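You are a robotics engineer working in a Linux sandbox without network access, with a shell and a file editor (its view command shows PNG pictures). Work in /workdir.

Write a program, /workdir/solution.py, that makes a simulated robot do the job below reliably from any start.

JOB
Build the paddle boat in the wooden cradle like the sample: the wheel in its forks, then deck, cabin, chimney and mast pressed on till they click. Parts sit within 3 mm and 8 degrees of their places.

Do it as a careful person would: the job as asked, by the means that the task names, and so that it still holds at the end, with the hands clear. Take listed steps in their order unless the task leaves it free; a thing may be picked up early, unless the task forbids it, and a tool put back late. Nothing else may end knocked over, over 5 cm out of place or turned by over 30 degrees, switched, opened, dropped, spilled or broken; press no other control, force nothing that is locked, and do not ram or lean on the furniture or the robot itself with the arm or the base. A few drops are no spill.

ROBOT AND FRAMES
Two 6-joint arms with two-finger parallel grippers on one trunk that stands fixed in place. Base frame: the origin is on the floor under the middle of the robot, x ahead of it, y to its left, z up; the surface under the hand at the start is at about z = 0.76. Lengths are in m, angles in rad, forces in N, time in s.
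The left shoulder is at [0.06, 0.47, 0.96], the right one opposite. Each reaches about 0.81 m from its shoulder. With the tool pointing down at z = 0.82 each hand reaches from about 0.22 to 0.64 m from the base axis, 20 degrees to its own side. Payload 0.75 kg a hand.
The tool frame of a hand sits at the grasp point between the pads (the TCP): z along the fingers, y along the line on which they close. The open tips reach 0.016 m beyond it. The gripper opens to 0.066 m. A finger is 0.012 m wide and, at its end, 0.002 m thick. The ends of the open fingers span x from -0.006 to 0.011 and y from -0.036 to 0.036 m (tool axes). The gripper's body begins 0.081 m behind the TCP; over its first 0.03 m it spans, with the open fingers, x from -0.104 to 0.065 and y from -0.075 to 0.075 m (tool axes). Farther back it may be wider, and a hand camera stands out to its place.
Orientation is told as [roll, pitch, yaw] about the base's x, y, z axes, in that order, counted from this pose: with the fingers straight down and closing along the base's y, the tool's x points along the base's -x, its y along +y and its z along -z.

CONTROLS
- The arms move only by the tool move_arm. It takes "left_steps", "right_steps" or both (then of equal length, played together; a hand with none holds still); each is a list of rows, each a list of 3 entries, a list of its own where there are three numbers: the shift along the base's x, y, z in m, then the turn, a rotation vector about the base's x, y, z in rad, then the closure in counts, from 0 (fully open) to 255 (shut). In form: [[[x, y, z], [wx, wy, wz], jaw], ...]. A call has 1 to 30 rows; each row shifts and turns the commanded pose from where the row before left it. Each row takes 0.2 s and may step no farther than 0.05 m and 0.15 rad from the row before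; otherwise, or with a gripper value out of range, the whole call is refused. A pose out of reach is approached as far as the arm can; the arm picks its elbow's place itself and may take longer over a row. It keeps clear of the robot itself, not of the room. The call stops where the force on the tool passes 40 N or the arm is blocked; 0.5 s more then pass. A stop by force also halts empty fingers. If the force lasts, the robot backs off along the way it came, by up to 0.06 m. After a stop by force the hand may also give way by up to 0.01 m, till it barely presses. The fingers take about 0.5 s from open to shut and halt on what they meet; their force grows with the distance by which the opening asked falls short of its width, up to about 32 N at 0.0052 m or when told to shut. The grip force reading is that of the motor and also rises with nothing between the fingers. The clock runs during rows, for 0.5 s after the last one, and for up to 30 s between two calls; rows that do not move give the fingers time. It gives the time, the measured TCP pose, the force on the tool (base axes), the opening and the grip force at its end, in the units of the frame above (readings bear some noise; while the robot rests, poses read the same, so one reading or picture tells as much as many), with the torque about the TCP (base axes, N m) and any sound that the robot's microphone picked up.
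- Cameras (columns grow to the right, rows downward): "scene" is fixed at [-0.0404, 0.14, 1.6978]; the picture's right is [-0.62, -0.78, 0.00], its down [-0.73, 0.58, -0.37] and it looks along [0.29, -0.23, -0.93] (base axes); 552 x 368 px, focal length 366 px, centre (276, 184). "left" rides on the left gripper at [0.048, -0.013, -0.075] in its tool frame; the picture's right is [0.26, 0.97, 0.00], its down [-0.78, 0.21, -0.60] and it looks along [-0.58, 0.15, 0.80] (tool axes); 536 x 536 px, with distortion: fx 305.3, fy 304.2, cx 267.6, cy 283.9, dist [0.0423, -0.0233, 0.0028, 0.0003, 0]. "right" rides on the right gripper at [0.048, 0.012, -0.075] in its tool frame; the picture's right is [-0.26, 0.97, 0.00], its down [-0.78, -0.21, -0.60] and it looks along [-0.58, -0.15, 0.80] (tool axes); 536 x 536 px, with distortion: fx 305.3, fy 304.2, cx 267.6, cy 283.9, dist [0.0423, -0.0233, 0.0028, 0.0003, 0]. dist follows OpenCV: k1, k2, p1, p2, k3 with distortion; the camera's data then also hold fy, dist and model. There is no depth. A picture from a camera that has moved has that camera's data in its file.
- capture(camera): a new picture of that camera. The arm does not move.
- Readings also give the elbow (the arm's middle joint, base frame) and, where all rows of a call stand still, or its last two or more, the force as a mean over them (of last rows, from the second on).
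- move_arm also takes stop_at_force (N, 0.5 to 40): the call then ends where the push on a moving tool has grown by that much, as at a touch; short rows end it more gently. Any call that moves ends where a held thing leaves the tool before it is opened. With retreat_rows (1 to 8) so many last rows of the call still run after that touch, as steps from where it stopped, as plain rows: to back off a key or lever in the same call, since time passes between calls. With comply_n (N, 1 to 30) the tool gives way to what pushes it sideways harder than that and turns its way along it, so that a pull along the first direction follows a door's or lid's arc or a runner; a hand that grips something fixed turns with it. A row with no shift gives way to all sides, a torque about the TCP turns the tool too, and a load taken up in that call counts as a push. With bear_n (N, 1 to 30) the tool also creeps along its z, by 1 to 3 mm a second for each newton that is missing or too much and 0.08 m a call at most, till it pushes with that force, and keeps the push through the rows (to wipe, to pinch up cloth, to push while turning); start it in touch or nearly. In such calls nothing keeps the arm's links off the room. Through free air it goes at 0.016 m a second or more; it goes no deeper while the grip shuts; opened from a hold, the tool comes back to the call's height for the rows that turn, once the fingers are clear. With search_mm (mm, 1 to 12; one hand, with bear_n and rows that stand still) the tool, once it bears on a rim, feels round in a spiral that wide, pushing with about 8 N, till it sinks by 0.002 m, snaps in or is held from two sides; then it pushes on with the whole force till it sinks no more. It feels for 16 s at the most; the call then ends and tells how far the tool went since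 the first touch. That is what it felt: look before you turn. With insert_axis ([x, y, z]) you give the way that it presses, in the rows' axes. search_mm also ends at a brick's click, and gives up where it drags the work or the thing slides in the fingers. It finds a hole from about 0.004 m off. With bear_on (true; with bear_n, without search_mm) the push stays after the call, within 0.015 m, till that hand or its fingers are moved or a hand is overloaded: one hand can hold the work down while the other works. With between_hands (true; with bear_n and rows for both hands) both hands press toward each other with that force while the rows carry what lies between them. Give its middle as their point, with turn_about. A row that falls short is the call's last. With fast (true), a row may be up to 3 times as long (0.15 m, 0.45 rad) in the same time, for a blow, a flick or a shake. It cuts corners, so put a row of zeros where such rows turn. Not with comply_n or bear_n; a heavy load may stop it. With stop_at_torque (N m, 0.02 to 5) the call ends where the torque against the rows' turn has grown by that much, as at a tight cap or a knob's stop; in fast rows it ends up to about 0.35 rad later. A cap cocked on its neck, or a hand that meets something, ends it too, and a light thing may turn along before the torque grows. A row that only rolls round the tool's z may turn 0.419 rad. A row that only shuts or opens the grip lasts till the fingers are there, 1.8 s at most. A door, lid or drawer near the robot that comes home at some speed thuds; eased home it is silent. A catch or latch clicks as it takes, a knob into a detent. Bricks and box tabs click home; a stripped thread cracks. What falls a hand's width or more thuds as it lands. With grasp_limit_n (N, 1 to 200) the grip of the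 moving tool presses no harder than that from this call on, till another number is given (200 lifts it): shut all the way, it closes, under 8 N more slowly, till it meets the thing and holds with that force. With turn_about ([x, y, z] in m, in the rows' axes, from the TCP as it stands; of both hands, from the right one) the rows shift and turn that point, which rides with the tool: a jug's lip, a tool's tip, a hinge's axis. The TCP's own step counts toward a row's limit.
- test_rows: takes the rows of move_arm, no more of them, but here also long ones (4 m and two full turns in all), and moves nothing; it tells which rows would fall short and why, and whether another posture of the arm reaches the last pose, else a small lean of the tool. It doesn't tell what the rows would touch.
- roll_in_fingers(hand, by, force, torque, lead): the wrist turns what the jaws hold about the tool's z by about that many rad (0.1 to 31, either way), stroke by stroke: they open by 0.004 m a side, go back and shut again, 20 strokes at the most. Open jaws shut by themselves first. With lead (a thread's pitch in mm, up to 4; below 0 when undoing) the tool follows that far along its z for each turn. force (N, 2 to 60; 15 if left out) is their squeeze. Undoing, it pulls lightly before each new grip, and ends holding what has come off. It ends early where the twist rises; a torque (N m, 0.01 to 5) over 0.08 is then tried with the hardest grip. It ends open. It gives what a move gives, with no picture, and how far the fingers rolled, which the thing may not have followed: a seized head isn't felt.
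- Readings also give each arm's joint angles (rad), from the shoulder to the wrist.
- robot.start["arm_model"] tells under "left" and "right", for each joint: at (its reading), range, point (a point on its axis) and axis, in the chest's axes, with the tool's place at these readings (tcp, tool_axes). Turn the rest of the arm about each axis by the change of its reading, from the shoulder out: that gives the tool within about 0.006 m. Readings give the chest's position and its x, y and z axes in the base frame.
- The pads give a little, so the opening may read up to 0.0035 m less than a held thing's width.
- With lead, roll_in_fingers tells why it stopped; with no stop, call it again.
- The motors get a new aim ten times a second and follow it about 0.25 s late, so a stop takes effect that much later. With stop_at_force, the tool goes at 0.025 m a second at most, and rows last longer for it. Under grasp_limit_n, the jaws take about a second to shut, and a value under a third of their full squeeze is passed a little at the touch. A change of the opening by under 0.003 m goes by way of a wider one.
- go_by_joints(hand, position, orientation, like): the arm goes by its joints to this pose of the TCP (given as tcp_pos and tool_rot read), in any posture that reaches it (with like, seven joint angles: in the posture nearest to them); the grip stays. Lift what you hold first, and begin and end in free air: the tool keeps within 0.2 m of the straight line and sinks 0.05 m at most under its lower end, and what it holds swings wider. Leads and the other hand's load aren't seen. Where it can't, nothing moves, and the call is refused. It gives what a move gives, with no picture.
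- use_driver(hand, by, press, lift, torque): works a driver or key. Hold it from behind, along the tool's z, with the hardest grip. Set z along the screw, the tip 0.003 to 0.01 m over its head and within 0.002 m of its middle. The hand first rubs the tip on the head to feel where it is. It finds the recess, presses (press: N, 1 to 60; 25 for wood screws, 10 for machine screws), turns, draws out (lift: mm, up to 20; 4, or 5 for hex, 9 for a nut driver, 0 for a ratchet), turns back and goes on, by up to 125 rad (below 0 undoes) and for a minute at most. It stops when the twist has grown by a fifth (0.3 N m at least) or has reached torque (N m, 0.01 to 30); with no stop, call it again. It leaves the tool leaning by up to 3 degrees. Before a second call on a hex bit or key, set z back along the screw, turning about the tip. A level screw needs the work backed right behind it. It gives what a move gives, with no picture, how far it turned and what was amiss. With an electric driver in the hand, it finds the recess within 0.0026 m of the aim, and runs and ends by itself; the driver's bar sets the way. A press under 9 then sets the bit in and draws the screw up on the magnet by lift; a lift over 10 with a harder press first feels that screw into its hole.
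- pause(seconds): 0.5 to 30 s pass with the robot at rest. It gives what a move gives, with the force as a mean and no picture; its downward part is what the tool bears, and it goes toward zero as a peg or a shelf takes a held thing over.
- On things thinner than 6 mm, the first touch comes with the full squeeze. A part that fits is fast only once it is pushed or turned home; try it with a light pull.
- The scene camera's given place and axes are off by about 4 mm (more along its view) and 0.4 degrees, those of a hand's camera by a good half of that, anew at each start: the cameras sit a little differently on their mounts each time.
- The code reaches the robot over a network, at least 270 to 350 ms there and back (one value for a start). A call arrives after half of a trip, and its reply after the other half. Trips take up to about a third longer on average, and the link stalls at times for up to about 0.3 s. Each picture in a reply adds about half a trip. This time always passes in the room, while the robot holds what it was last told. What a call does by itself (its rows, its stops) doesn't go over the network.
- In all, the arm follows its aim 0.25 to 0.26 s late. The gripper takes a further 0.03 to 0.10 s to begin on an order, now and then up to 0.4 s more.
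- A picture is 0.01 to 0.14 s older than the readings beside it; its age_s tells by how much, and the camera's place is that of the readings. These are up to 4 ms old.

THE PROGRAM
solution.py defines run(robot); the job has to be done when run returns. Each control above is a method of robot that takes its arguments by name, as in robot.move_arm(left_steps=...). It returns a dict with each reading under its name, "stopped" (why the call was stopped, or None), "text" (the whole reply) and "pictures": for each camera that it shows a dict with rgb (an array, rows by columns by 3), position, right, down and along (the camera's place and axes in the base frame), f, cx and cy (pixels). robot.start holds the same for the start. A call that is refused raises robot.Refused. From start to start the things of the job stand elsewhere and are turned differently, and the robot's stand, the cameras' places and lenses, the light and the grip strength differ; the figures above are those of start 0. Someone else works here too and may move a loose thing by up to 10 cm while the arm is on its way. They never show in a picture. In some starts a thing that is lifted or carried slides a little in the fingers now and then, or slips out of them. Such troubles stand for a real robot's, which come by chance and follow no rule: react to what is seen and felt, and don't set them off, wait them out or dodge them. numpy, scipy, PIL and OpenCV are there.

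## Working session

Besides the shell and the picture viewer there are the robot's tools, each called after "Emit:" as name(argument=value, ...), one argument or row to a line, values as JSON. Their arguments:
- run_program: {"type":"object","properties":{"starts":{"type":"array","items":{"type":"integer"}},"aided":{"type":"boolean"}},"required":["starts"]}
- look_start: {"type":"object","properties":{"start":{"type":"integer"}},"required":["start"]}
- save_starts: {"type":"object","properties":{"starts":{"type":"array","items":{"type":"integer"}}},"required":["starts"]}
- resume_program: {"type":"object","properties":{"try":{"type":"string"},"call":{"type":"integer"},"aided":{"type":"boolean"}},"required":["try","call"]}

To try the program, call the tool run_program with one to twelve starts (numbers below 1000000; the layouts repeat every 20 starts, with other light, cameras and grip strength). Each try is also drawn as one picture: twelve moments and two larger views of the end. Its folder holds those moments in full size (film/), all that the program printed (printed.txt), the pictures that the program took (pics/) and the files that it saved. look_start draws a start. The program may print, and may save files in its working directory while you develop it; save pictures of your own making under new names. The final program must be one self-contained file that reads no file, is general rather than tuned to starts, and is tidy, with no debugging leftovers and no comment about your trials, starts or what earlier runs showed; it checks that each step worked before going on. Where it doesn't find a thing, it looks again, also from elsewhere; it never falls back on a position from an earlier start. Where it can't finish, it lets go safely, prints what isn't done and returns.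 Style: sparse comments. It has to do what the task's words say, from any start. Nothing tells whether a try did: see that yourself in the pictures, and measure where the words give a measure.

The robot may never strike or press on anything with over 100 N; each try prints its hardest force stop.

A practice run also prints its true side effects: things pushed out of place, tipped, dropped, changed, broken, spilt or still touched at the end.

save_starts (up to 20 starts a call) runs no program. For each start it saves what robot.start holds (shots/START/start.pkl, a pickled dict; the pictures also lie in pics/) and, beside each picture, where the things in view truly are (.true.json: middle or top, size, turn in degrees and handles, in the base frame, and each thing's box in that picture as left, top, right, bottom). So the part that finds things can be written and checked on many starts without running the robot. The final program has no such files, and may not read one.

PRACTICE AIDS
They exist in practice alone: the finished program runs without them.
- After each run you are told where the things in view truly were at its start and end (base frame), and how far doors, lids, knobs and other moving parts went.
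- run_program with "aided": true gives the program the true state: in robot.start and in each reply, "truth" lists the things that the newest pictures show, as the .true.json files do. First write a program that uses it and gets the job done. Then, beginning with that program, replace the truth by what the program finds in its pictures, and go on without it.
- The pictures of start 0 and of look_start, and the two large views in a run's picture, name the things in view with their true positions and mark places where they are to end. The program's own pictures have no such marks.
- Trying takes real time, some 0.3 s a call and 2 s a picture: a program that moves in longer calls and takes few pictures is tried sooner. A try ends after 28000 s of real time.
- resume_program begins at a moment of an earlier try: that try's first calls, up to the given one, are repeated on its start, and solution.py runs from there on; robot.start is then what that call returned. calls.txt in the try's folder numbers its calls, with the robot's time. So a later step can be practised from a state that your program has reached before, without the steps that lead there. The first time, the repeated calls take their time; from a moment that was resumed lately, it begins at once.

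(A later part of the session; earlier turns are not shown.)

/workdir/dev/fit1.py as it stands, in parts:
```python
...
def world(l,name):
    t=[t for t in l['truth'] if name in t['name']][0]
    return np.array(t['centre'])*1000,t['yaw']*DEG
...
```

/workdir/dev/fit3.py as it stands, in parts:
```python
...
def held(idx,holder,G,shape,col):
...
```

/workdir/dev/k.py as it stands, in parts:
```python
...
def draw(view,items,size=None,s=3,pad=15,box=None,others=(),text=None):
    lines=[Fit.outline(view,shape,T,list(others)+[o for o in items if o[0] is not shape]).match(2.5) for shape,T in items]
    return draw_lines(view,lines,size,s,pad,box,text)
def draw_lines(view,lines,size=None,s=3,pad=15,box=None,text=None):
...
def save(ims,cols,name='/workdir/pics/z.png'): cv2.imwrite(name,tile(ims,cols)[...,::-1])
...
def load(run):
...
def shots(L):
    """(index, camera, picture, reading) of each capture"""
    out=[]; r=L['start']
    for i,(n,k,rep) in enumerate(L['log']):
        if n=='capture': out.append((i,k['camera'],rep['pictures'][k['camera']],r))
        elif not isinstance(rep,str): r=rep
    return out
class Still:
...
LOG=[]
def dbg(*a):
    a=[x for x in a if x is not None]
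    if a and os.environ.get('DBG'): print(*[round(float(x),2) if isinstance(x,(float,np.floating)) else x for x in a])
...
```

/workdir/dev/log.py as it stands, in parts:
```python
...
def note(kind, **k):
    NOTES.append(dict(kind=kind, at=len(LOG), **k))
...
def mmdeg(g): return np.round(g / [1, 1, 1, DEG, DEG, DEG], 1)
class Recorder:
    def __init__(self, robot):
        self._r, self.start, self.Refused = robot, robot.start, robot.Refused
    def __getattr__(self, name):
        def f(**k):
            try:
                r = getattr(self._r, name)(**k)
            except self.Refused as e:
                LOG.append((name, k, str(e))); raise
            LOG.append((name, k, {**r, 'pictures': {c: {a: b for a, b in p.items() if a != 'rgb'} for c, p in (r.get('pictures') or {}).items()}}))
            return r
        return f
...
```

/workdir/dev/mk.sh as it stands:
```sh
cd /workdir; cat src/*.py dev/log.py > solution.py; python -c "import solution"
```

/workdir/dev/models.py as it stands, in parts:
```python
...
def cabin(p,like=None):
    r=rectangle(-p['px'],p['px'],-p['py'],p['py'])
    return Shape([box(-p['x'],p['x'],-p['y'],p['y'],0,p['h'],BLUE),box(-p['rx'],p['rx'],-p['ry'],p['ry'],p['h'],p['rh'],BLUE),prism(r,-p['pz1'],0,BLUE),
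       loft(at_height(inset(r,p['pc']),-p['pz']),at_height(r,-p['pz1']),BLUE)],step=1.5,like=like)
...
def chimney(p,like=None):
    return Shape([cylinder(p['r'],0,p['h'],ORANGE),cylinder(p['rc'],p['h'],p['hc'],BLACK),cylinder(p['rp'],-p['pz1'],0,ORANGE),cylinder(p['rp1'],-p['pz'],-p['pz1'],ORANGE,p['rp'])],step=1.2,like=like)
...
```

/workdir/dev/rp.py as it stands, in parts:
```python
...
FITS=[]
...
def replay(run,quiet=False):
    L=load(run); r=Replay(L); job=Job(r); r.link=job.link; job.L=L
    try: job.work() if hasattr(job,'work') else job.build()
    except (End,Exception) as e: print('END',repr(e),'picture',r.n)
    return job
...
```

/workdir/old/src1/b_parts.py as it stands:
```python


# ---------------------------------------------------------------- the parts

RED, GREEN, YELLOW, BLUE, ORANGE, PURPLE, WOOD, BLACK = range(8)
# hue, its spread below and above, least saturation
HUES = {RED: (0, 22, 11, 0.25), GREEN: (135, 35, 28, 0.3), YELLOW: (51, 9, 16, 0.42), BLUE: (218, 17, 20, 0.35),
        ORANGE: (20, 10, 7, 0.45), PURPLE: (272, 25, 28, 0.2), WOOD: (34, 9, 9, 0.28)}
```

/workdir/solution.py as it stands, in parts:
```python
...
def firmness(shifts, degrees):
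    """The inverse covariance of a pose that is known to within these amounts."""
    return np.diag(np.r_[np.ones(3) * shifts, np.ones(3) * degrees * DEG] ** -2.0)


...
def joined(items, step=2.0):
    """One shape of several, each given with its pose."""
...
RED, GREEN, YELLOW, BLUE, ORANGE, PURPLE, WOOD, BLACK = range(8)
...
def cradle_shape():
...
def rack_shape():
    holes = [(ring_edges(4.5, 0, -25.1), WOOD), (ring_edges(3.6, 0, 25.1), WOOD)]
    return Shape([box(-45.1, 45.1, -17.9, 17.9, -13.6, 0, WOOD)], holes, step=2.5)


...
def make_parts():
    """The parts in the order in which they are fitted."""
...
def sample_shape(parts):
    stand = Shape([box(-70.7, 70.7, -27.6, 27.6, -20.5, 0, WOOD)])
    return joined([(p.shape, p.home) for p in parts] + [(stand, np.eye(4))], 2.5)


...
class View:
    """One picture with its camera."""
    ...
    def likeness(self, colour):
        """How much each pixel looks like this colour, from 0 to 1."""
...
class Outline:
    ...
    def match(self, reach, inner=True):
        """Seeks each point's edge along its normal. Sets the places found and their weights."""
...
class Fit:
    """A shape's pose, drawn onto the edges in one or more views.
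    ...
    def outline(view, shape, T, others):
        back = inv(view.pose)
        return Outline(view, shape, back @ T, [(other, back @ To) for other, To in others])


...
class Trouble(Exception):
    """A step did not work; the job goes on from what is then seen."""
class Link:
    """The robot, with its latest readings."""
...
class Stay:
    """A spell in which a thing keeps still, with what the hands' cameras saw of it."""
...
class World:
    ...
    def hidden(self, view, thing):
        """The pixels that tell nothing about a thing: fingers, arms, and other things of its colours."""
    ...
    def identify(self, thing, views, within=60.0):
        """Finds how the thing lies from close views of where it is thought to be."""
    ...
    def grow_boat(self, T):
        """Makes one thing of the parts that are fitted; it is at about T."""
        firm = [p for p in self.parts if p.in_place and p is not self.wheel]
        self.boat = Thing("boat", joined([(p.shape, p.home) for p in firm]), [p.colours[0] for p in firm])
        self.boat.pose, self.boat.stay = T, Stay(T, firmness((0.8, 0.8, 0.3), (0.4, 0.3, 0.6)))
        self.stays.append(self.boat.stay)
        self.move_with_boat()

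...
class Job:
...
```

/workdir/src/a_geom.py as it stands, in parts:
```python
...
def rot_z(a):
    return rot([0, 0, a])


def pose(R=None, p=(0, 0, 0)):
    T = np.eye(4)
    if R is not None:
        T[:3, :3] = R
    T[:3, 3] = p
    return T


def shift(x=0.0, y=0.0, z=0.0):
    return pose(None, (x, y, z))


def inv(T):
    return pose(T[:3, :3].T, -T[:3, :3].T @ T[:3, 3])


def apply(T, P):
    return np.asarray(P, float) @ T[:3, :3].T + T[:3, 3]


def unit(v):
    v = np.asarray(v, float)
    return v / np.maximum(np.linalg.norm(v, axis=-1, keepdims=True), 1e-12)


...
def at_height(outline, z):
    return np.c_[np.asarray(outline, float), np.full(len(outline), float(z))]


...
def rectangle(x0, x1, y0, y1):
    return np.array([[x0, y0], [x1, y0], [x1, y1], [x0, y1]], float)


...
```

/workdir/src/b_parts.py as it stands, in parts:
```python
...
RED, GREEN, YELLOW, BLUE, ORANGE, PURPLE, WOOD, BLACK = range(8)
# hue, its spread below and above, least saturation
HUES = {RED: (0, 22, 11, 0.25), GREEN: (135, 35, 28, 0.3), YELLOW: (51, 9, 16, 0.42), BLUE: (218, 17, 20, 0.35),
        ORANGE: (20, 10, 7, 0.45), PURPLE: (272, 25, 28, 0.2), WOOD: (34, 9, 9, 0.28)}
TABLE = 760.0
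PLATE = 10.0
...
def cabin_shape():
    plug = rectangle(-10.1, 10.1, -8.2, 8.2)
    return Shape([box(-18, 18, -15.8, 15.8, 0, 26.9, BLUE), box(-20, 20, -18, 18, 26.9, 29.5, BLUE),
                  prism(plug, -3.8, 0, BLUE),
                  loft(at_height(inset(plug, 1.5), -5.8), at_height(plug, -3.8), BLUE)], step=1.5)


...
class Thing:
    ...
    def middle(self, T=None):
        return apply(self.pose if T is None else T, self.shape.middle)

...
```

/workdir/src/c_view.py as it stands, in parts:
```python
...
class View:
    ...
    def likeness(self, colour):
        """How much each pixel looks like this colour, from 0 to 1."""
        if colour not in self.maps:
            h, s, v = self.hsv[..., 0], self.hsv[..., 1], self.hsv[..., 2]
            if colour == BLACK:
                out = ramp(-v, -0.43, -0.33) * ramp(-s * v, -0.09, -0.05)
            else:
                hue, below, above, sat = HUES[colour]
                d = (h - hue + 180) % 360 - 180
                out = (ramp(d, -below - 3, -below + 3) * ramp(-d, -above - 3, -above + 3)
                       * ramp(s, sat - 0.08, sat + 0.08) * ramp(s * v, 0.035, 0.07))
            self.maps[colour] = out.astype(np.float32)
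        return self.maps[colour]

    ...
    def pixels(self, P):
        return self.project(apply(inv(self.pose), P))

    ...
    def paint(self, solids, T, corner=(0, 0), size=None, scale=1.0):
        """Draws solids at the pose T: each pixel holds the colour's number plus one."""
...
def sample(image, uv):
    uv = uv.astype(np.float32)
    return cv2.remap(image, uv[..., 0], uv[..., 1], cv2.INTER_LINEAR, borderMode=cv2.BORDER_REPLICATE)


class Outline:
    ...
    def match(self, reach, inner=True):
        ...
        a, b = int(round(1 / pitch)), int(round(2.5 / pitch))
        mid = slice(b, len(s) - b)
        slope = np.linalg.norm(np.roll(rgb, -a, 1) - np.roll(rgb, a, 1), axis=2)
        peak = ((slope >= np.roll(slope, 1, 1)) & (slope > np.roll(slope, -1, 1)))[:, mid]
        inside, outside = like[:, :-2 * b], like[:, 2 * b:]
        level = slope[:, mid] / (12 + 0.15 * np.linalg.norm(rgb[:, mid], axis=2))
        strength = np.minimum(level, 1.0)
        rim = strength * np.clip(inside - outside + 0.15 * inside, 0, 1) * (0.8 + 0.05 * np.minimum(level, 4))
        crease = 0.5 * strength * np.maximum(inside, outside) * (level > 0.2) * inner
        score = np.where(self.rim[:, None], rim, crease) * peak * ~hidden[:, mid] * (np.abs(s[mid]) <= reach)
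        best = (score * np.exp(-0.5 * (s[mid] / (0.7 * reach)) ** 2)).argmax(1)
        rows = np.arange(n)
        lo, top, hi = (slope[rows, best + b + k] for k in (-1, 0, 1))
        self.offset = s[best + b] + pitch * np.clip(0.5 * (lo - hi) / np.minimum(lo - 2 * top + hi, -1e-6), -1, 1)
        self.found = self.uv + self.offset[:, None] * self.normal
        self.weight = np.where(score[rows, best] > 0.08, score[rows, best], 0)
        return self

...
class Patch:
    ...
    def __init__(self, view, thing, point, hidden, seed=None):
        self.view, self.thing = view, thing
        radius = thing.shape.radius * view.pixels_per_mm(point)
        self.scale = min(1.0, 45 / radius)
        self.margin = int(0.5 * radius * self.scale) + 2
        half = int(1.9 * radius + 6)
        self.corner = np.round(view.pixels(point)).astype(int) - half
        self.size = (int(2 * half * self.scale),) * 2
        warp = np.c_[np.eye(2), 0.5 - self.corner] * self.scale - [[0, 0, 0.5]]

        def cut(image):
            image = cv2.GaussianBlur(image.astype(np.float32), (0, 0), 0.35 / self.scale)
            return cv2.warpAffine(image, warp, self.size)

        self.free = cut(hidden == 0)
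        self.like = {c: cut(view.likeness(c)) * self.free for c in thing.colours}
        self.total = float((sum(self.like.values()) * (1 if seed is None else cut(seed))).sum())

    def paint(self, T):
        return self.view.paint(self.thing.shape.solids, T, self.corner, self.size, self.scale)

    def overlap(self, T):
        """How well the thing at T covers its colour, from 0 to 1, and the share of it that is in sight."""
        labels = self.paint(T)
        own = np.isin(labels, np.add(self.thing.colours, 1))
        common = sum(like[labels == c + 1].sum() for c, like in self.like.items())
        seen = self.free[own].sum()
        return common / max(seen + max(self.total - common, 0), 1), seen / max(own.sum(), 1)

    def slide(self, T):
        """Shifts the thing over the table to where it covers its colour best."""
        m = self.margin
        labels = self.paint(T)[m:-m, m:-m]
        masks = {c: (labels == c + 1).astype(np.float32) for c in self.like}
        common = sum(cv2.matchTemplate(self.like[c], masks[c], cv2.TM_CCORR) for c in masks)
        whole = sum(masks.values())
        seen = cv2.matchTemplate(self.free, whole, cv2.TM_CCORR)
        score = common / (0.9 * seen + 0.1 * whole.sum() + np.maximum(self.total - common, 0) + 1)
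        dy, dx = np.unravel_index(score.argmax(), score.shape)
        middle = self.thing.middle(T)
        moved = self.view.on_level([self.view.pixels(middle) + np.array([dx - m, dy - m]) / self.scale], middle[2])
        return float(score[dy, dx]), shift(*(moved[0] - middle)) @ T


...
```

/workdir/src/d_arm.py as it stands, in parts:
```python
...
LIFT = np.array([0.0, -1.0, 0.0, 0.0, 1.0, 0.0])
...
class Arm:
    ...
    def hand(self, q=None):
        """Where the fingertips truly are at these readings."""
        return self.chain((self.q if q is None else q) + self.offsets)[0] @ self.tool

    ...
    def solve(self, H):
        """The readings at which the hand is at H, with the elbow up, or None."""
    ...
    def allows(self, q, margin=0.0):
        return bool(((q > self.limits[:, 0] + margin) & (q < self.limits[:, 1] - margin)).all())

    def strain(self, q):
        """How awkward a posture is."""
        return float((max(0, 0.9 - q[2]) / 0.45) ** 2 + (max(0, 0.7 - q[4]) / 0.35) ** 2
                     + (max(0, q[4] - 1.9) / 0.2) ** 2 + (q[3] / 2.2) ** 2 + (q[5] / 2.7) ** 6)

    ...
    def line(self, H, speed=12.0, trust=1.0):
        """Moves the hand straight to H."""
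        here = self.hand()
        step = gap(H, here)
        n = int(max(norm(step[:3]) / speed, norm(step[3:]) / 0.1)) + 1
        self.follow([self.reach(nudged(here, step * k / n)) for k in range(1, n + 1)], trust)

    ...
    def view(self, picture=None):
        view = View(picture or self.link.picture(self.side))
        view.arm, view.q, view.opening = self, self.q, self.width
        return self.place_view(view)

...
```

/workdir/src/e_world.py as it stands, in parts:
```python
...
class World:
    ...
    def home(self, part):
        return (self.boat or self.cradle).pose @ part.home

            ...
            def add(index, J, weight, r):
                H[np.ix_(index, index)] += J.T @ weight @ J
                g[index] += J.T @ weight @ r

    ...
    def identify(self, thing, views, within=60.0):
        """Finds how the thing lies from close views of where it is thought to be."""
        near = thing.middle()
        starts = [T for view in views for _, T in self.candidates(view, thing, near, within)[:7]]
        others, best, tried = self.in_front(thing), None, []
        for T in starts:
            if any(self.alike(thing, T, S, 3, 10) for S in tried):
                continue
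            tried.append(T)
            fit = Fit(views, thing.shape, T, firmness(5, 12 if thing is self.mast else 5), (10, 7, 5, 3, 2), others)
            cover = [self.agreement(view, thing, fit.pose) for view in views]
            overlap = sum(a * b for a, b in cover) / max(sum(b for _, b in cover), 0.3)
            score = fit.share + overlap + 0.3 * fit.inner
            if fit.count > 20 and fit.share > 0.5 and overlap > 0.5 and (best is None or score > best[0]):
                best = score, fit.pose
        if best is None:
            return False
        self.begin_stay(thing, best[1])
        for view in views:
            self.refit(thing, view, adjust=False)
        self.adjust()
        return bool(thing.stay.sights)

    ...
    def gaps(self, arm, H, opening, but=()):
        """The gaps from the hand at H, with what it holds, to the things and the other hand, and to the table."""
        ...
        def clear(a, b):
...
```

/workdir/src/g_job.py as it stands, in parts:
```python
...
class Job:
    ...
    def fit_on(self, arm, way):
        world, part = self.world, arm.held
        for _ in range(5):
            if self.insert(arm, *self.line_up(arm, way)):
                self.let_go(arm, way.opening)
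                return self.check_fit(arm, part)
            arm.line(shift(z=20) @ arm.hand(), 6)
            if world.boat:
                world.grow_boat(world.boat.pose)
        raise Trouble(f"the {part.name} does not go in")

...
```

View /workdir/pics/z.png

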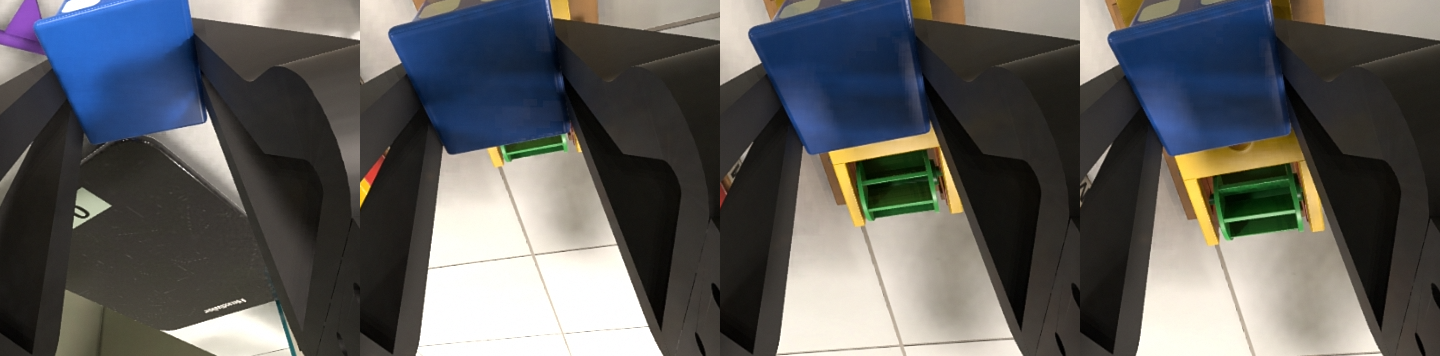

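```bash
cd /workdir/dev; cat > a_.py <<'E'
from rp import *
ims=[]
def face(view,T,k,s=7):
    a,b=((18,15.8),(15.8,18))[k%2]
    u,z=np.meshgrid(np.arange(-22*s,22*s)/s,np.arange(32*s,-3*s,-1)/s)
    P=np.stack([np.full_like(u,a),u,z],-1)@rot_z(k*np.pi/2).T
    n=T[:3,:3]@rot_z(k*np.pi/2)[:,0]; c=n@unit(view.pose[:3,3]-apply(T,rot_z(k*np.pi/2)@[a,0,13]))
    if c<0.3: return
    im=sample(view.raw,view.pixels(apply(T,P)))
    for x in range(-20,21,5): cv2.line(im,(int((x+22)*s),0),(int((x+22)*s),6),(255,255,0)); 
    for x in range(0,31,5): cv2.line(im,(0,int((32-x)*s)),(6,int((32-x)*s)),(255,255,0))
    cv2.rectangle(im,(int((22-b)*s),int(5.1*s)),(int((22+b)*s),32*s),(255,0,255))
    cv2.putText(im,f'{view.n} side {k} {c:.2f}',(10,22),0,0.45,(255,255,0),1); ims.append(im)
for run in ('015_start8','015_start2'):
    FITS.clear(); job=replay(run)
    done=set()
    for f in FITS:
        if f.caller in('refit','check_fit') and f.shape is job.world.cabin.shape and f.share>0.65:
            for v in f.views:
                if v.n in done: continue
                done.add(v.n)
                for k_ in range(4): face(v,f.pose,k_)
print(len(ims)); save(ims[:12],4)
E
python a_.py | tail -1
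```

```text
10
```

View /workdir/pics/z.png

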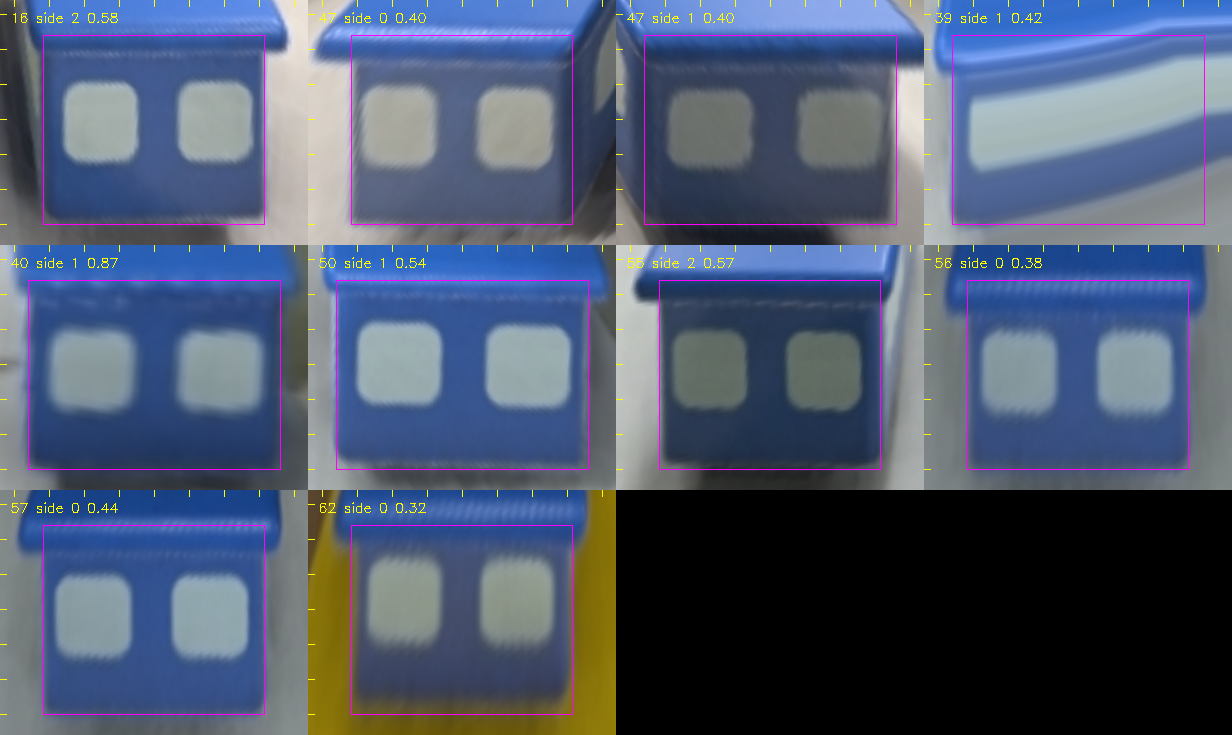

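```bash
cd /workdir; python - <<'E'
s=open('src/b_parts.py').read()
s=s.replace('''    plug = rectangle(-10.1, 10.1, -8.2, 8.2)
''','''    plug, windows = rectangle(-10.1, 10.1, -8.2, 8.2), []
    for k, s in itertools.product(range(4), (1, -1)):
        out, half = ((18, 15.8), (15.8, 18))[k % 2]
        a, b, low, high = 0.178 * half, 0.855 * half, 8.3, 20.0
        lines = [[(out, s * (a + 2), z), (out, s * (b - 2), z)] for z in (low, high)]
        lines += [[(out, s * y, low + 2), (out, s * y, high - 2)] for y in (a, b)]
        windows.append((np.array(lines) @ rot_z(k * np.pi / 2).T, BLUE))
''')
s=s.replace("at_height(plug, -3.8), BLUE)], step=1.5)","at_height(plug, -3.8), BLUE)], windows, 1.5)")
open('src/b_parts.py','w').write(s)
s=open('src/c_view.py').read()
s=s.replace('''        crease = 0.5 * strength * np.maximum(inside, outside) * (level > 0.2) * inner
''','''        rim = np.maximum(rim, 0.25 * strength * (1 - outside) * (level > 0.4) * inner)
        crease = 0.5 * strength * (0.5 + 0.5 * np.maximum(inside, outside)) * (level > 0.2) * inner
''')
open('src/c_view.py','w').write(s)
s=open('src/e_world.py').read()
s=s.replace('''            score = fit.share + overlap + 0.3 * fit.inner
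''','''            score = fit.share + overlap + 0.3 * fit.inner
            dbg2("    guess", np.round(thing.middle(fit.pose)), np.round(fit.pose[2, :3], 2), fit.share, fit.count, fit.inner, np.round(cover, 2).tolist())
''')
open('src/e_world.py','w').write(s)
s=open('dev/k.py').read()
s+="\ndef dbg2(*a):\n    if os.environ.get('DBG')=='2': dbg(*a)\n"
open('dev/k.py','w').write(s)
s=open('dev/log.py').read()
s=s.replace('class Recorder:','def dbg2(*a): pass\nclass Recorder:')
open('dev/log.py','w').write(s)
E
cd dev; DBG=2 python rp.py 015_start2 "range(56,66)" 300 5 | grep -v "^  down\|look" | tail -42
```

```text
there is no free way for the hand
TROUBLE
there is no free way for the hand
TROUBLE
there is no free way for the hand
TROUBLE
there is no free way for the hand
TROUBLE
there is no free way for the hand
TROUBLE
there is no free way for the hand
TROUBLE
there is no free way for the hand
TROUBLE
there is no free way for the hand
TROUBLE
there is no free way for the hand
TROUBLE
there is no free way for the hand
TROUBLE
there is no free way for the hand
TROUBLE
there is no free way for the hand
TROUBLE
there is no free way for the hand
TROUBLE
there is no free way for the hand
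TROUBLE
there is no free way for the hand
TROUBLE
there is no free way for the hand
TROUBLE
there is no free way for the hand
TROUBLE
there is no free way for the hand
TROUBLE
there is no free way for the hand
TROUBLE
there is no free way for the hand
TROUBLE
there is no free way for the hand
Not fitted: cabin, chimney, mast
```

View /workdir/pics/z.png

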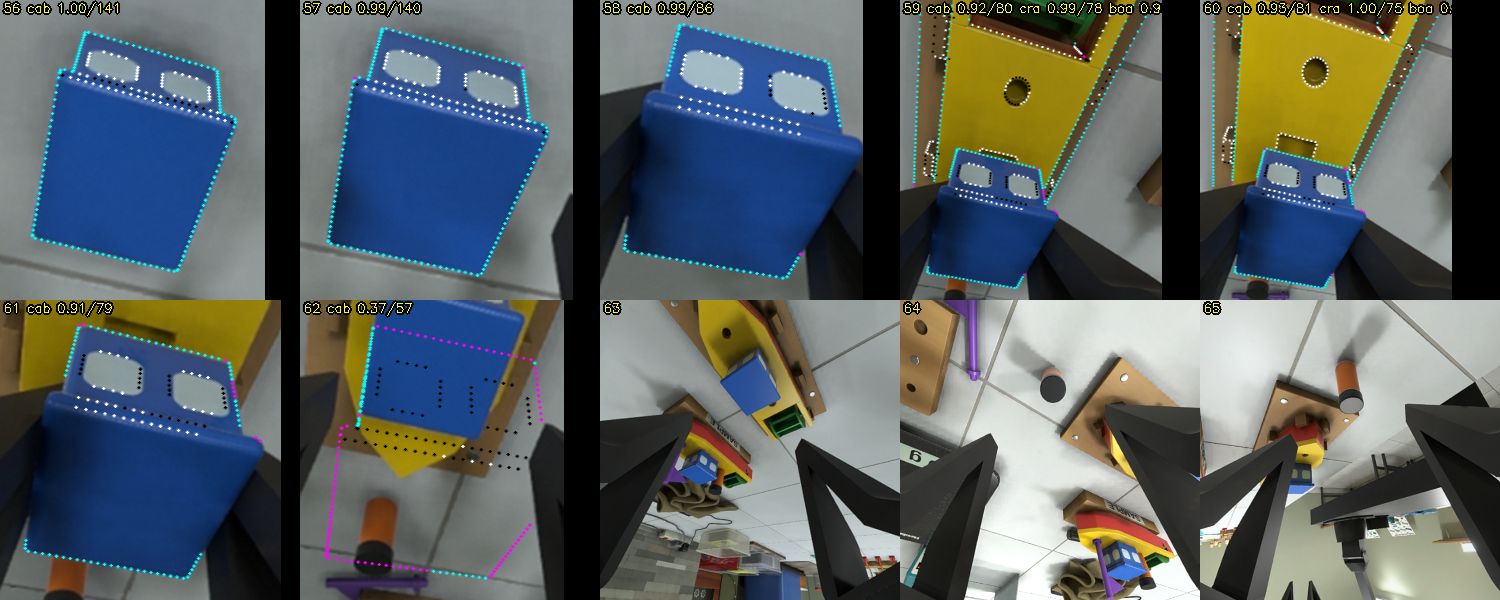

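```bash
cd /workdir; cat >> dev/log.py <<'E'
_JOB = []
_ji = Job.__init__
def _job_init(self, robot):
    _ji(self, robot); _JOB.append(self)
Job.__init__ = _job_init
def _npic(): return sum(l[0] == 'capture' for l in LOG)
def _snapshot():
    W = _JOB[-1].world
    return dict(things={t.name: (t.pose, t.stay is not None, t.in_place) for t in W.things}, boat=W.boat and W.boat.pose,
                boat_parts=W.boat and W.boat.colours, table=W.table,
                arms={a.side: dict(offsets=a.offsets, tool=a.tool, mount=a.mount, grip=a.grip, held=a.held and a.held.name, aim=a.aim, jaw=a.jaw) for a in W.arms})
_pic = Link.picture
def _logged_picture(self, camera):
    note('state', n=_npic(), **_snapshot())
    p = _pic(self, camera); p['n'] = _npic() - 1
    return p
Link.picture = _logged_picture
_vi = View.__init__
def _view_init(self, p):
    _vi(self, p); self.n = p.get('n', -1)
View.__init__ = _view_init
_fi = Fit.__init__
def _name(shape):
    W = _JOB[-1].world
    return next((t.name for t in W.things + [W.boat] if t and t.shape is shape), None)
def _fit_init(self, views, shape, T, firm, reaches=(8, 5, 3, 2), others=()):
    _fi(self, views, shape, T, firm, reaches, others)
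    note('fit', caller=__import__('sys')._getframe(1).f_code.co_name, name=_name(shape), views=[(v.n, v.pose) for v in views], start=T, firm=firm,
         reaches=reaches, others=[(_name(s), S) for s, S in others], pose=self.pose, share=self.share, count=self.count, inner=self.inner,
         boat_parts=_JOB[-1].world.boat and _JOB[-1].world.boat.colours)
Fit.__init__ = _fit_init
_tr = Trouble.__init__
def _trouble_init(self, *a):
    _tr(self, *a)
    if _JOB: note('trouble', why=a, n=_npic(), stack=_tb.format_stack(limit=6), **_snapshot())
Trouble.__init__ = _trouble_init
E
cat > dev/st.py <<'E'
"""python st.py RUN "range(a,b)" size cols [full]: draws the fits that the run itself made"""
from k import *
def restore(L,n=None,state=None):
    s=state or next(x for x in L['notes'] if x['kind']=='state' and x['n']==n)
    job=Job(Still(L)); W=job.world; W.table=s['table']
    job.link.reading=next((r for name,_,r in L['log'][:s['at']][::-1] if name!='capture' and not isinstance(r,str)),L['start'])
    for t in W.things:
        t.pose,stay,t.in_place=s['things'][t.name]
        if stay: t.stay=Stay(t.pose,firmness(.5,.3)); W.stays.append(t.stay)
    if s['boat'] is not None: W.grow_boat(s['boat'])
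    for a in W.arms:
        for k_,v in s['arms'][a.side].items(): setattr(a,k_,v)
        a.held=next((p for p in W.parts if p.name==a.held),None)
    return job
def view_of(L,n,job=None):
    job=job or restore(L,n); i,c,p,r=shots(L)[n]
    if c=='scene': v=View(p)
    else:
        old=job.link.reading; job.link.reading=r; v=job.arms[c=='right'].view(p); job.link.reading=old
    v.n=n; return v
PARTS=make_parts(); _B={}
SH={p.name:p.shape for p in PARTS}; SH.update(cradle=cradle_shape(),rack=rack_shape(),sample=sample_shape(PARTS))
def shape_of(name,f):
    if name!='boat': return SH.get(name)
    key=tuple(f['boat_parts'])
    if key not in _B: _B[key]=joined([(p.shape,p.home) for p in PARTS if p.colours[0] in key])
    return _B[key]
def others_of(f): return [(shape_of(n,f),S) for n,S in f['others'] if n]
def fits(L,**k): return [f for f in L['notes'] if f['kind']=='fit' and f['name'] and all(f[a]==b for a,b in k.items())]
def show(L,pics,size=300,cols=5,full=False,only=None):
    ims=[]
    for n in pics:
        if n>=len(shots(L)): break
        last={}; v=view_of(L,n)
        for f in fits(L):
            for m,P in f['views']:
                if m==n and (only is None or f['name'] in only):
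                    o=last.get(f['name'])
                    if not o or f['caller']!=o[0]['caller'] or f['share']>=o[0]['share']: last[f['name']]=(f,P)
        lines=[]
        for f,P in last.values():
            v.pose=P; lines.append(Fit.outline(v,shape_of(f['name'],f),f['pose'],others_of(f)).match(2.5))
        ims.append(draw_lines(v,lines,size,text=f'{n} '+' '.join(f"{k_[:3]} {f['share']:.2f}/{f['count']}" for k_,(f,_) in last.items()),box=(0,0,v.width,v.height) if full or not last else None))
    save(ims,cols)
if __name__=='__main__':
    a=sys.argv; show(load(a[1]),eval('list('+a[2]+')'),int(a[3]),int(a[4]),'full' in a,[x for x in a[5:] if x!='full'] or None)
E
cat > dev/old.py <<'E'
"""python old.py RUN: replays a run through its own solution.py with today's logging, and rewrites its log"""
import sys,glob,pickle,os,numpy as np,cv2,io,contextlib
d=glob.glob(f'/workdir/runs/{sys.argv[1]}*')[0]
src=open(d+'/solution.py').read().split('# ---- dev logging')[0]+open('/workdir/dev/log.py').read()
L=pickle.load(open(d+'/log.pkl','rb'))
files=[f for f in sorted(glob.glob(d+'/pics/*.png'),key=lambda f:int(os.path.basename(f).split('_')[0])) if not os.path.basename(f).startswith('000')]
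class R:
    class Refused(Exception): pass
    start=L['start']; i=0
    def __getattr__(s,name):
        def f(**k):
            n,kk,r=L['log'][s.i]; s.i+=1; assert n==name
            if name=='capture': r['pictures'][k['camera']]['rgb']=np.ascontiguousarray(cv2.imread(files.pop(0))[...,::-1])
            return r
        return f
g={'__name__':'sol'}; exec(src,g); os.chdir(d)
with contextlib.redirect_stdout(io.StringIO()) as o: g['run'](R())
print(o.getvalue()[-200:])
E
cd dev; python old.py 015_start2 & python old.py 015_start8; wait
cat > a_.py <<'E'
from st import *
L=load('015_start2'); job=restore(L,64); W=job.world
V=[view_of(L,n,job) for n in (64,65)]
print(W.chimney.middle()); print(W.identify(W.chimney,V), W.chimney.middle())
ims=[draw(v,[(W.chimney.shape,W.chimney.pose)],size=300) for v in V]
for v in V:
    c=v.pixels(W.chimney.middle()).astype(int); sl=np.s_[max(c[1]-60,0):c[1]+60,c[0]-60:c[0]+60]
    ims.append(cv2.resize((np.dstack([v.likeness(ORANGE),v.likeness(BLACK),W.hidden(v,W.chimney)])[sl]*255).astype(np.uint8),(300,300)))
    print(v.hsv[tuple(v.pixels(apply(W.chimney.pose,[0,0,10])+8*unit(v.pose[:3,3]-W.chimney.middle())*[1,1,0]).astype(int)[::-1])])
save(ims,4)
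for t in [x for x in L['notes'] if x['kind']=='trouble'][:2]: print(t['why'],t['n'],t['stack'][-3:])
E
DBG=2 python a_.py
```

```text
 cabin is nowhere to be seen
[268/98]   seeking cabin
[270/99]   seeking cabin
[298/112] TROUBLE
the cabin is nowhere to be seen
Not fitted: cabin, chimney, mast
calls 299 pictures 112 real 51 cpu 51

imney is nowhere to be seen
[285/100]   seeking chimney
[291/103]   seeking chimney
[321/117] TROUBLE
the chimney is nowhere to be seen
Not fitted: chimney, mast
calls 321 pictures 117 real 66 cpu 67

[426.09 -77.13 781.9 ]
    guess [427. -75. 784.] [ 0.01 -0.01  1.  ] 0.76 162 0.82 [[0.37, 1.0], [0.41, 1.0]]
    guess [426. -74. 779.] [-0.01  0.01 -1.  ] 0.52 111 0.26 [[0.0, 1.0], [0.34, 1.0]]
    guess [429. -77. 770.] [-1.   -0.01  0.08] 0.2 62 0.25 [[0.0, 1.0], [0.32, 1.0]]
    guess [429. -78. 769.] [-1.   -0.    0.04] 0.17 52 0.08 [[0.0, 1.0], [0.3, 1.0]]
False [426.09 -77.13 781.9 ]
[242.4    0.02   0.19]
[21.52  0.74  0.5 ]
('the deck is not where it was',) 39 ['  File "<string>", line 1812, in pick\n', '  File "<string>", line 1783, in confirm\n', '  File "<string>", line 2147, in _trouble_init\n']
('there is no free way for the hand',) 54 ['  File "<string>", line 1898, in line_up\n', '  File "<string>", line 1448, in travel\n', '  File "<string>", line 2147, in _trouble_init\n']
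```

View /workdir/pics/z.png

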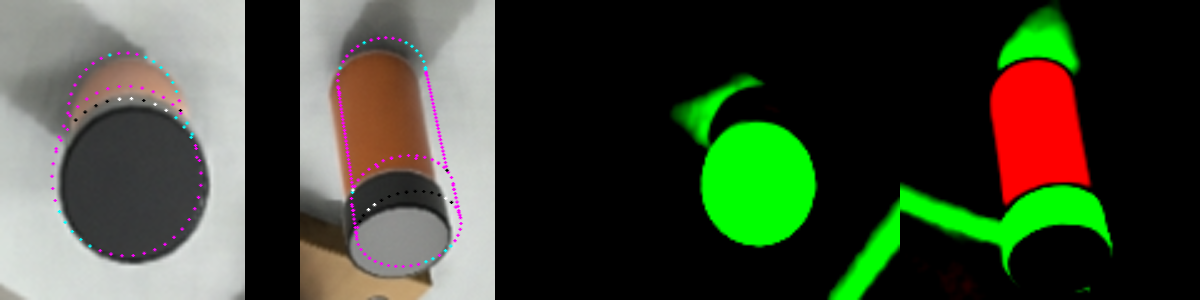

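```bash
cd /workdir/dev; cat > hs.py <<'E'
from st import *
names=['hull','wheel','deck','cabin','chimney','mast','cradle']; acc={n:[] for n in names+['all']}
for run in sys.argv[1:]:
    L=load(run); seen=set()
    for f in fits(L):
        if f['share']<0.6 or f['name'] not in names: continue
        for n,P in f['views']:
            if (n,f['name']) in seen or n<0: continue
            seen.add((n,f['name'])); v=view_of(L,n); v.pose=P; sh=SH[f['name']]
            m=v.paint(sh.solids,f['pose'])==sh.solids[0].colour+1
            if f['name']=='cradle' and any(o[0] for o in f['others'] if o[0]!='sample'): continue
            m&=v.blind==0
            for s,S in others_of(f):
                if f['name'] in('hull','deck','wheel'): m&=v.paint(s.solids,S)==0 if s is not SH['cradle'] else True
            m=cv2.erode(m.astype(np.uint8),np.ones((5,5)))>0
            p=v.hsv[m]
            if len(p): acc[f['name']].append(p[np.random.choice(len(p),1500)])
ims=[]
im=np.zeros((300,1440,3),np.uint8)
cols=dict(hull=(255,0,0),wheel=(0,255,0),deck=(255,255,0),cabin=(60,120,255),chimney=(255,140,0),mast=(200,0,255),cradle=(255,255,255))
for n in ['cradle']+names[:-1]:
    if not acc[n]: continue
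    p=np.concatenate(acc[n]); x=(((p[:,0]+30)%360)*4).astype(int); y=np.clip(299-p[:,1]*299,0,299).astype(int); im[y,x]=cols[n]
for h in range(0,360,10): cv2.putText(im,str(h),(((h+30)%360)*4-8,295),0,0.35,(255,255,255))
for s in (0.2,0.4): im[int(299-s*299),::4]=128
save([im],1)
E
python hs.py 015_start2 015_start8
```

```text
(no output)
```

View /workdir/pics/z.png

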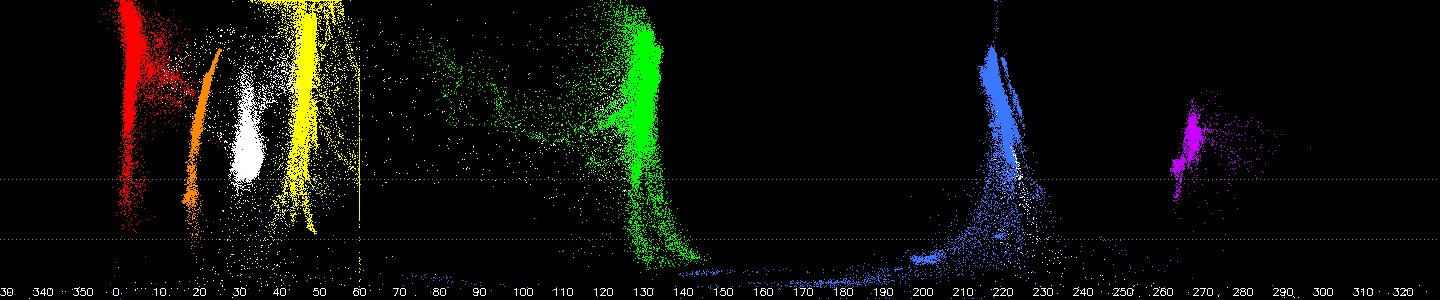

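```bash
cd /workdir; python - <<'E'
s=open('src/b_parts.py').read()
a=s.index('HUES = {'); b=s.index('TABLE = 760')
s=s[:a]+'''HUES = {RED: (0, 22, 10, 0.25), GREEN: (133, 33, 28, 0.22), YELLOW: (47, 7, 19, 0.33), BLUE: (218, 17, 20, 0.24),
        ORANGE: (19, 8, 6, 0.27), PURPLE: (272, 25, 28, 0.2), WOOD: (33, 8, 8, 0.28)}
'''+s[b:]
open('src/b_parts.py','w').write(s)
s=open('src/c_view.py').read()
s=s.replace("d = (h - hue + 180) % 360 - 180","d = (h - 10 * (np.minimum(s, 1) - 0.5) - hue + 180) % 360 - 180")
s=s.replace('''        self.total = float((sum(self.like.values()) * (1 if seed is None else cut(seed))).sum())
''','''        self.total = {c: float((like * (1 if seed is None else cut(seed))).sum()) for c, like in self.like.items()}
        self.total.pop(BLACK, None)
''')
s=s.replace('''        common = sum(like[labels == c + 1].sum() for c, like in self.like.items())
        seen = self.free[own].sum()
        return common / max(seen + max(self.total - common, 0), 1), seen / max(own.sum(), 1)
''','''        common = {c: like[labels == c + 1].sum() for c, like in self.like.items()}
        seen, left = self.free[own].sum(), sum(max(total - common[c], 0) for c, total in self.total.items())
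        return sum(common.values()) / max(seen + left, 1), seen / max(own.sum(), 1)
''')
s=s.replace('''        common = sum(cv2.matchTemplate(self.like[c], masks[c], cv2.TM_CCORR) for c in masks)
''','''        common = {c: cv2.matchTemplate(self.like[c], masks[c], cv2.TM_CCORR) for c in masks}
        left = sum(np.maximum(total - common[c], 0) for c, total in self.total.items())
''')
s=s.replace("score = common / (0.9 * seen + 0.1 * whole.sum() + np.maximum(self.total - common, 0) + 1)","score = sum(common.values()) / (0.9 * seen + 0.1 * whole.sum() + left + 1)")
open('src/c_view.py','w').write(s)
E
cd dev; DBG=2 python a_.py | head -8; cat t5.py t4.py; cat > b_.py <<'E'
from st import *
L=load('015_start2'); t=[x for x in L['notes'] if x['kind']=='trouble'][1]; job=restore(L,state=t); W=job.world; arm=job.arms[1]
print(arm.q, W.gaps(arm,arm.hand(),arm.width))
H=shift(z=20.6)@W.home(W.cabin)
for tw in W.cabin.twins:
    G=H@tw@inv(arm.grip); q=arm.solve(G); print(G[:3,2],q, q is not None and (W.gaps(arm,G,arm.width),arm.strain(q)))
    if q is not None:
        for k_ in (0,.06,.12,.2,.3,.42): print(k_,arm.allows(q+k_*LIFT),W.gaps(arm,arm.hand(q+k_*LIFT),arm.width),arm.allows(arm.q+k_*LIFT),W.gaps(arm,arm.hand(arm.q+k_*LIFT),arm.width))
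print(arm.limits)
E
python b_.py
```

```text
[426.09 -77.13 781.9 ]
    guess [427. -75. 784.] [ 0.01 -0.01  1.  ] 0.78 166 0.9 [[0.75, 1.0], [0.6, 1.0]]
    guess [447. -83. 769.] [-1.   -0.    0.03] 0.09 29 0.07 [[0.24, 1.0], [0.06, 1.0]]
    guess [422. -79. 770.] [-1.   -0.   -0.02] 0.15 46 0.0 [[0.21, 1.0], [0.31, 1.0]]
    guess [426. -74. 780.] [-0.01  0.01 -1.  ] 0.54 115 0.29 [[0.09, 1.0], [0.55, 1.0]]
    guess [429. -77. 769.] [-1.   -0.01  0.08] 0.2 62 0.26 [[0.07, 1.0], [0.49, 1.0]]
    guess [429. -78. 768.] [-1.    0.    0.06] 0.19 55 0.04 [[0.07, 1.0], [0.44, 1.0]]
True [426.98 -76.38 781.91]
from k import *
ims=[]
for run in sys.argv[1:]:
    L=load(run); S=shots(L); link=Link(Still(L)); arms=[Arm(link,s) for s in('left','right')]; W=World(link,arms); A=dict(left=arms[0],right=arms[1])
    first={a.side:a.view(L['start']['pictures'][a.side]) for a in arms}
    V=[]
    for i,c,p,r in S:
        link.reading=r; V.append(View(p) if c=='scene' else A[c].view(p))
    for t in W.things[:3]: W.locate_roughly(t,V[:1])
    for a in arms:
        t=time.time()
        own=[v for v in V[1:] if v.arm is a]; m0=a.mount
        a.fit_mount([first[a.side]]+own[:3]); print(a.side,'mount',gap(a.mount,m0)[:3],gap(a.mount,m0)[3:]/DEG)
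        for v in own: a.place_view(v)
        print(W.calibrate(a,own[3:]),a.offsets/DEG,gap(inv(TIPS)@a.tool,np.eye(4))[:3],W.cradle.pose[:3,3],heading(W.cradle.pose)/DEG,'%.1fs'%(time.time()-t))
    residuals(W)
    for v in V[1:]: v.arm.place_view(v)
    if run==sys.argv[1]: ims+=[draw(v,[(W.cradle.shape,W.cradle.pose)],size=300) for v in V[5:10]+V[12:]]
save(ims,5)
from k import *
ims=[]
for n in range(20):
    s=start(n); v=View(s['pictures']['scene']); T=truth(n); p=np.array(T['chimney']['centre'])*1000; u=v.pixels(p).round().astype(int)
    c=lambda im: cv2.resize(im[u[1]-22:u[1]+22,u[0]-22:u[0]+22],None,fx=3.3,fy=3.3,interpolation=cv2.INTER_NEAREST)
    m=(np.dstack([v.likeness(ORANGE),v.likeness(WOOD),v.likeness(BLACK)])*255).astype(np.uint8)
    ims+=[c(v.raw),c(m)]
save(ims,10)
[ 0.63  0.72  1.34 -0.16  1.42 -0.45] (23.682498931884766, np.float64(32.31759494261962))
[-0.04  0.32 -0.95] [0.86 1.03 0.64 0.28 1.27 2.43] ((14.798842430114746, np.float64(58.43549055525273)), 0.8830234498060762)
0 True (14.813193321228027, np.float64(58.44982859891445)) True (23.682498931884766, np.float64(32.31759494261962))
0.06 True (30.0, np.float64(93.63040345876857)) True (30.0, np.float64(62.815879922742056))
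0.12 True (30.0, np.float64(128.3703632405111)) True (30.0, np.float64(93.01537097099367))
0.2 True (41.80484012002549, np.float64(173.78697224864027)) True (59.11957995888347, np.float64(132.62664789939743))
0.3 True (100.18081269290494, np.float64(228.6664015414692)) True (109.08663200171833, np.float64(180.73003474502673))
0.42 True (169.35169125212343, np.float64(291.0031872982822)) True (168.08724551877924, np.float64(235.75004099993896))
[ 0.02 -0.33 -0.94] None False
[[-2.93  2.93]
 [-1.7   1.1 ]
 [ 0.3   2.99]
 [-2.93  2.93]
 [ 0.3   2.08]
 [-2.93  2.93]]
```

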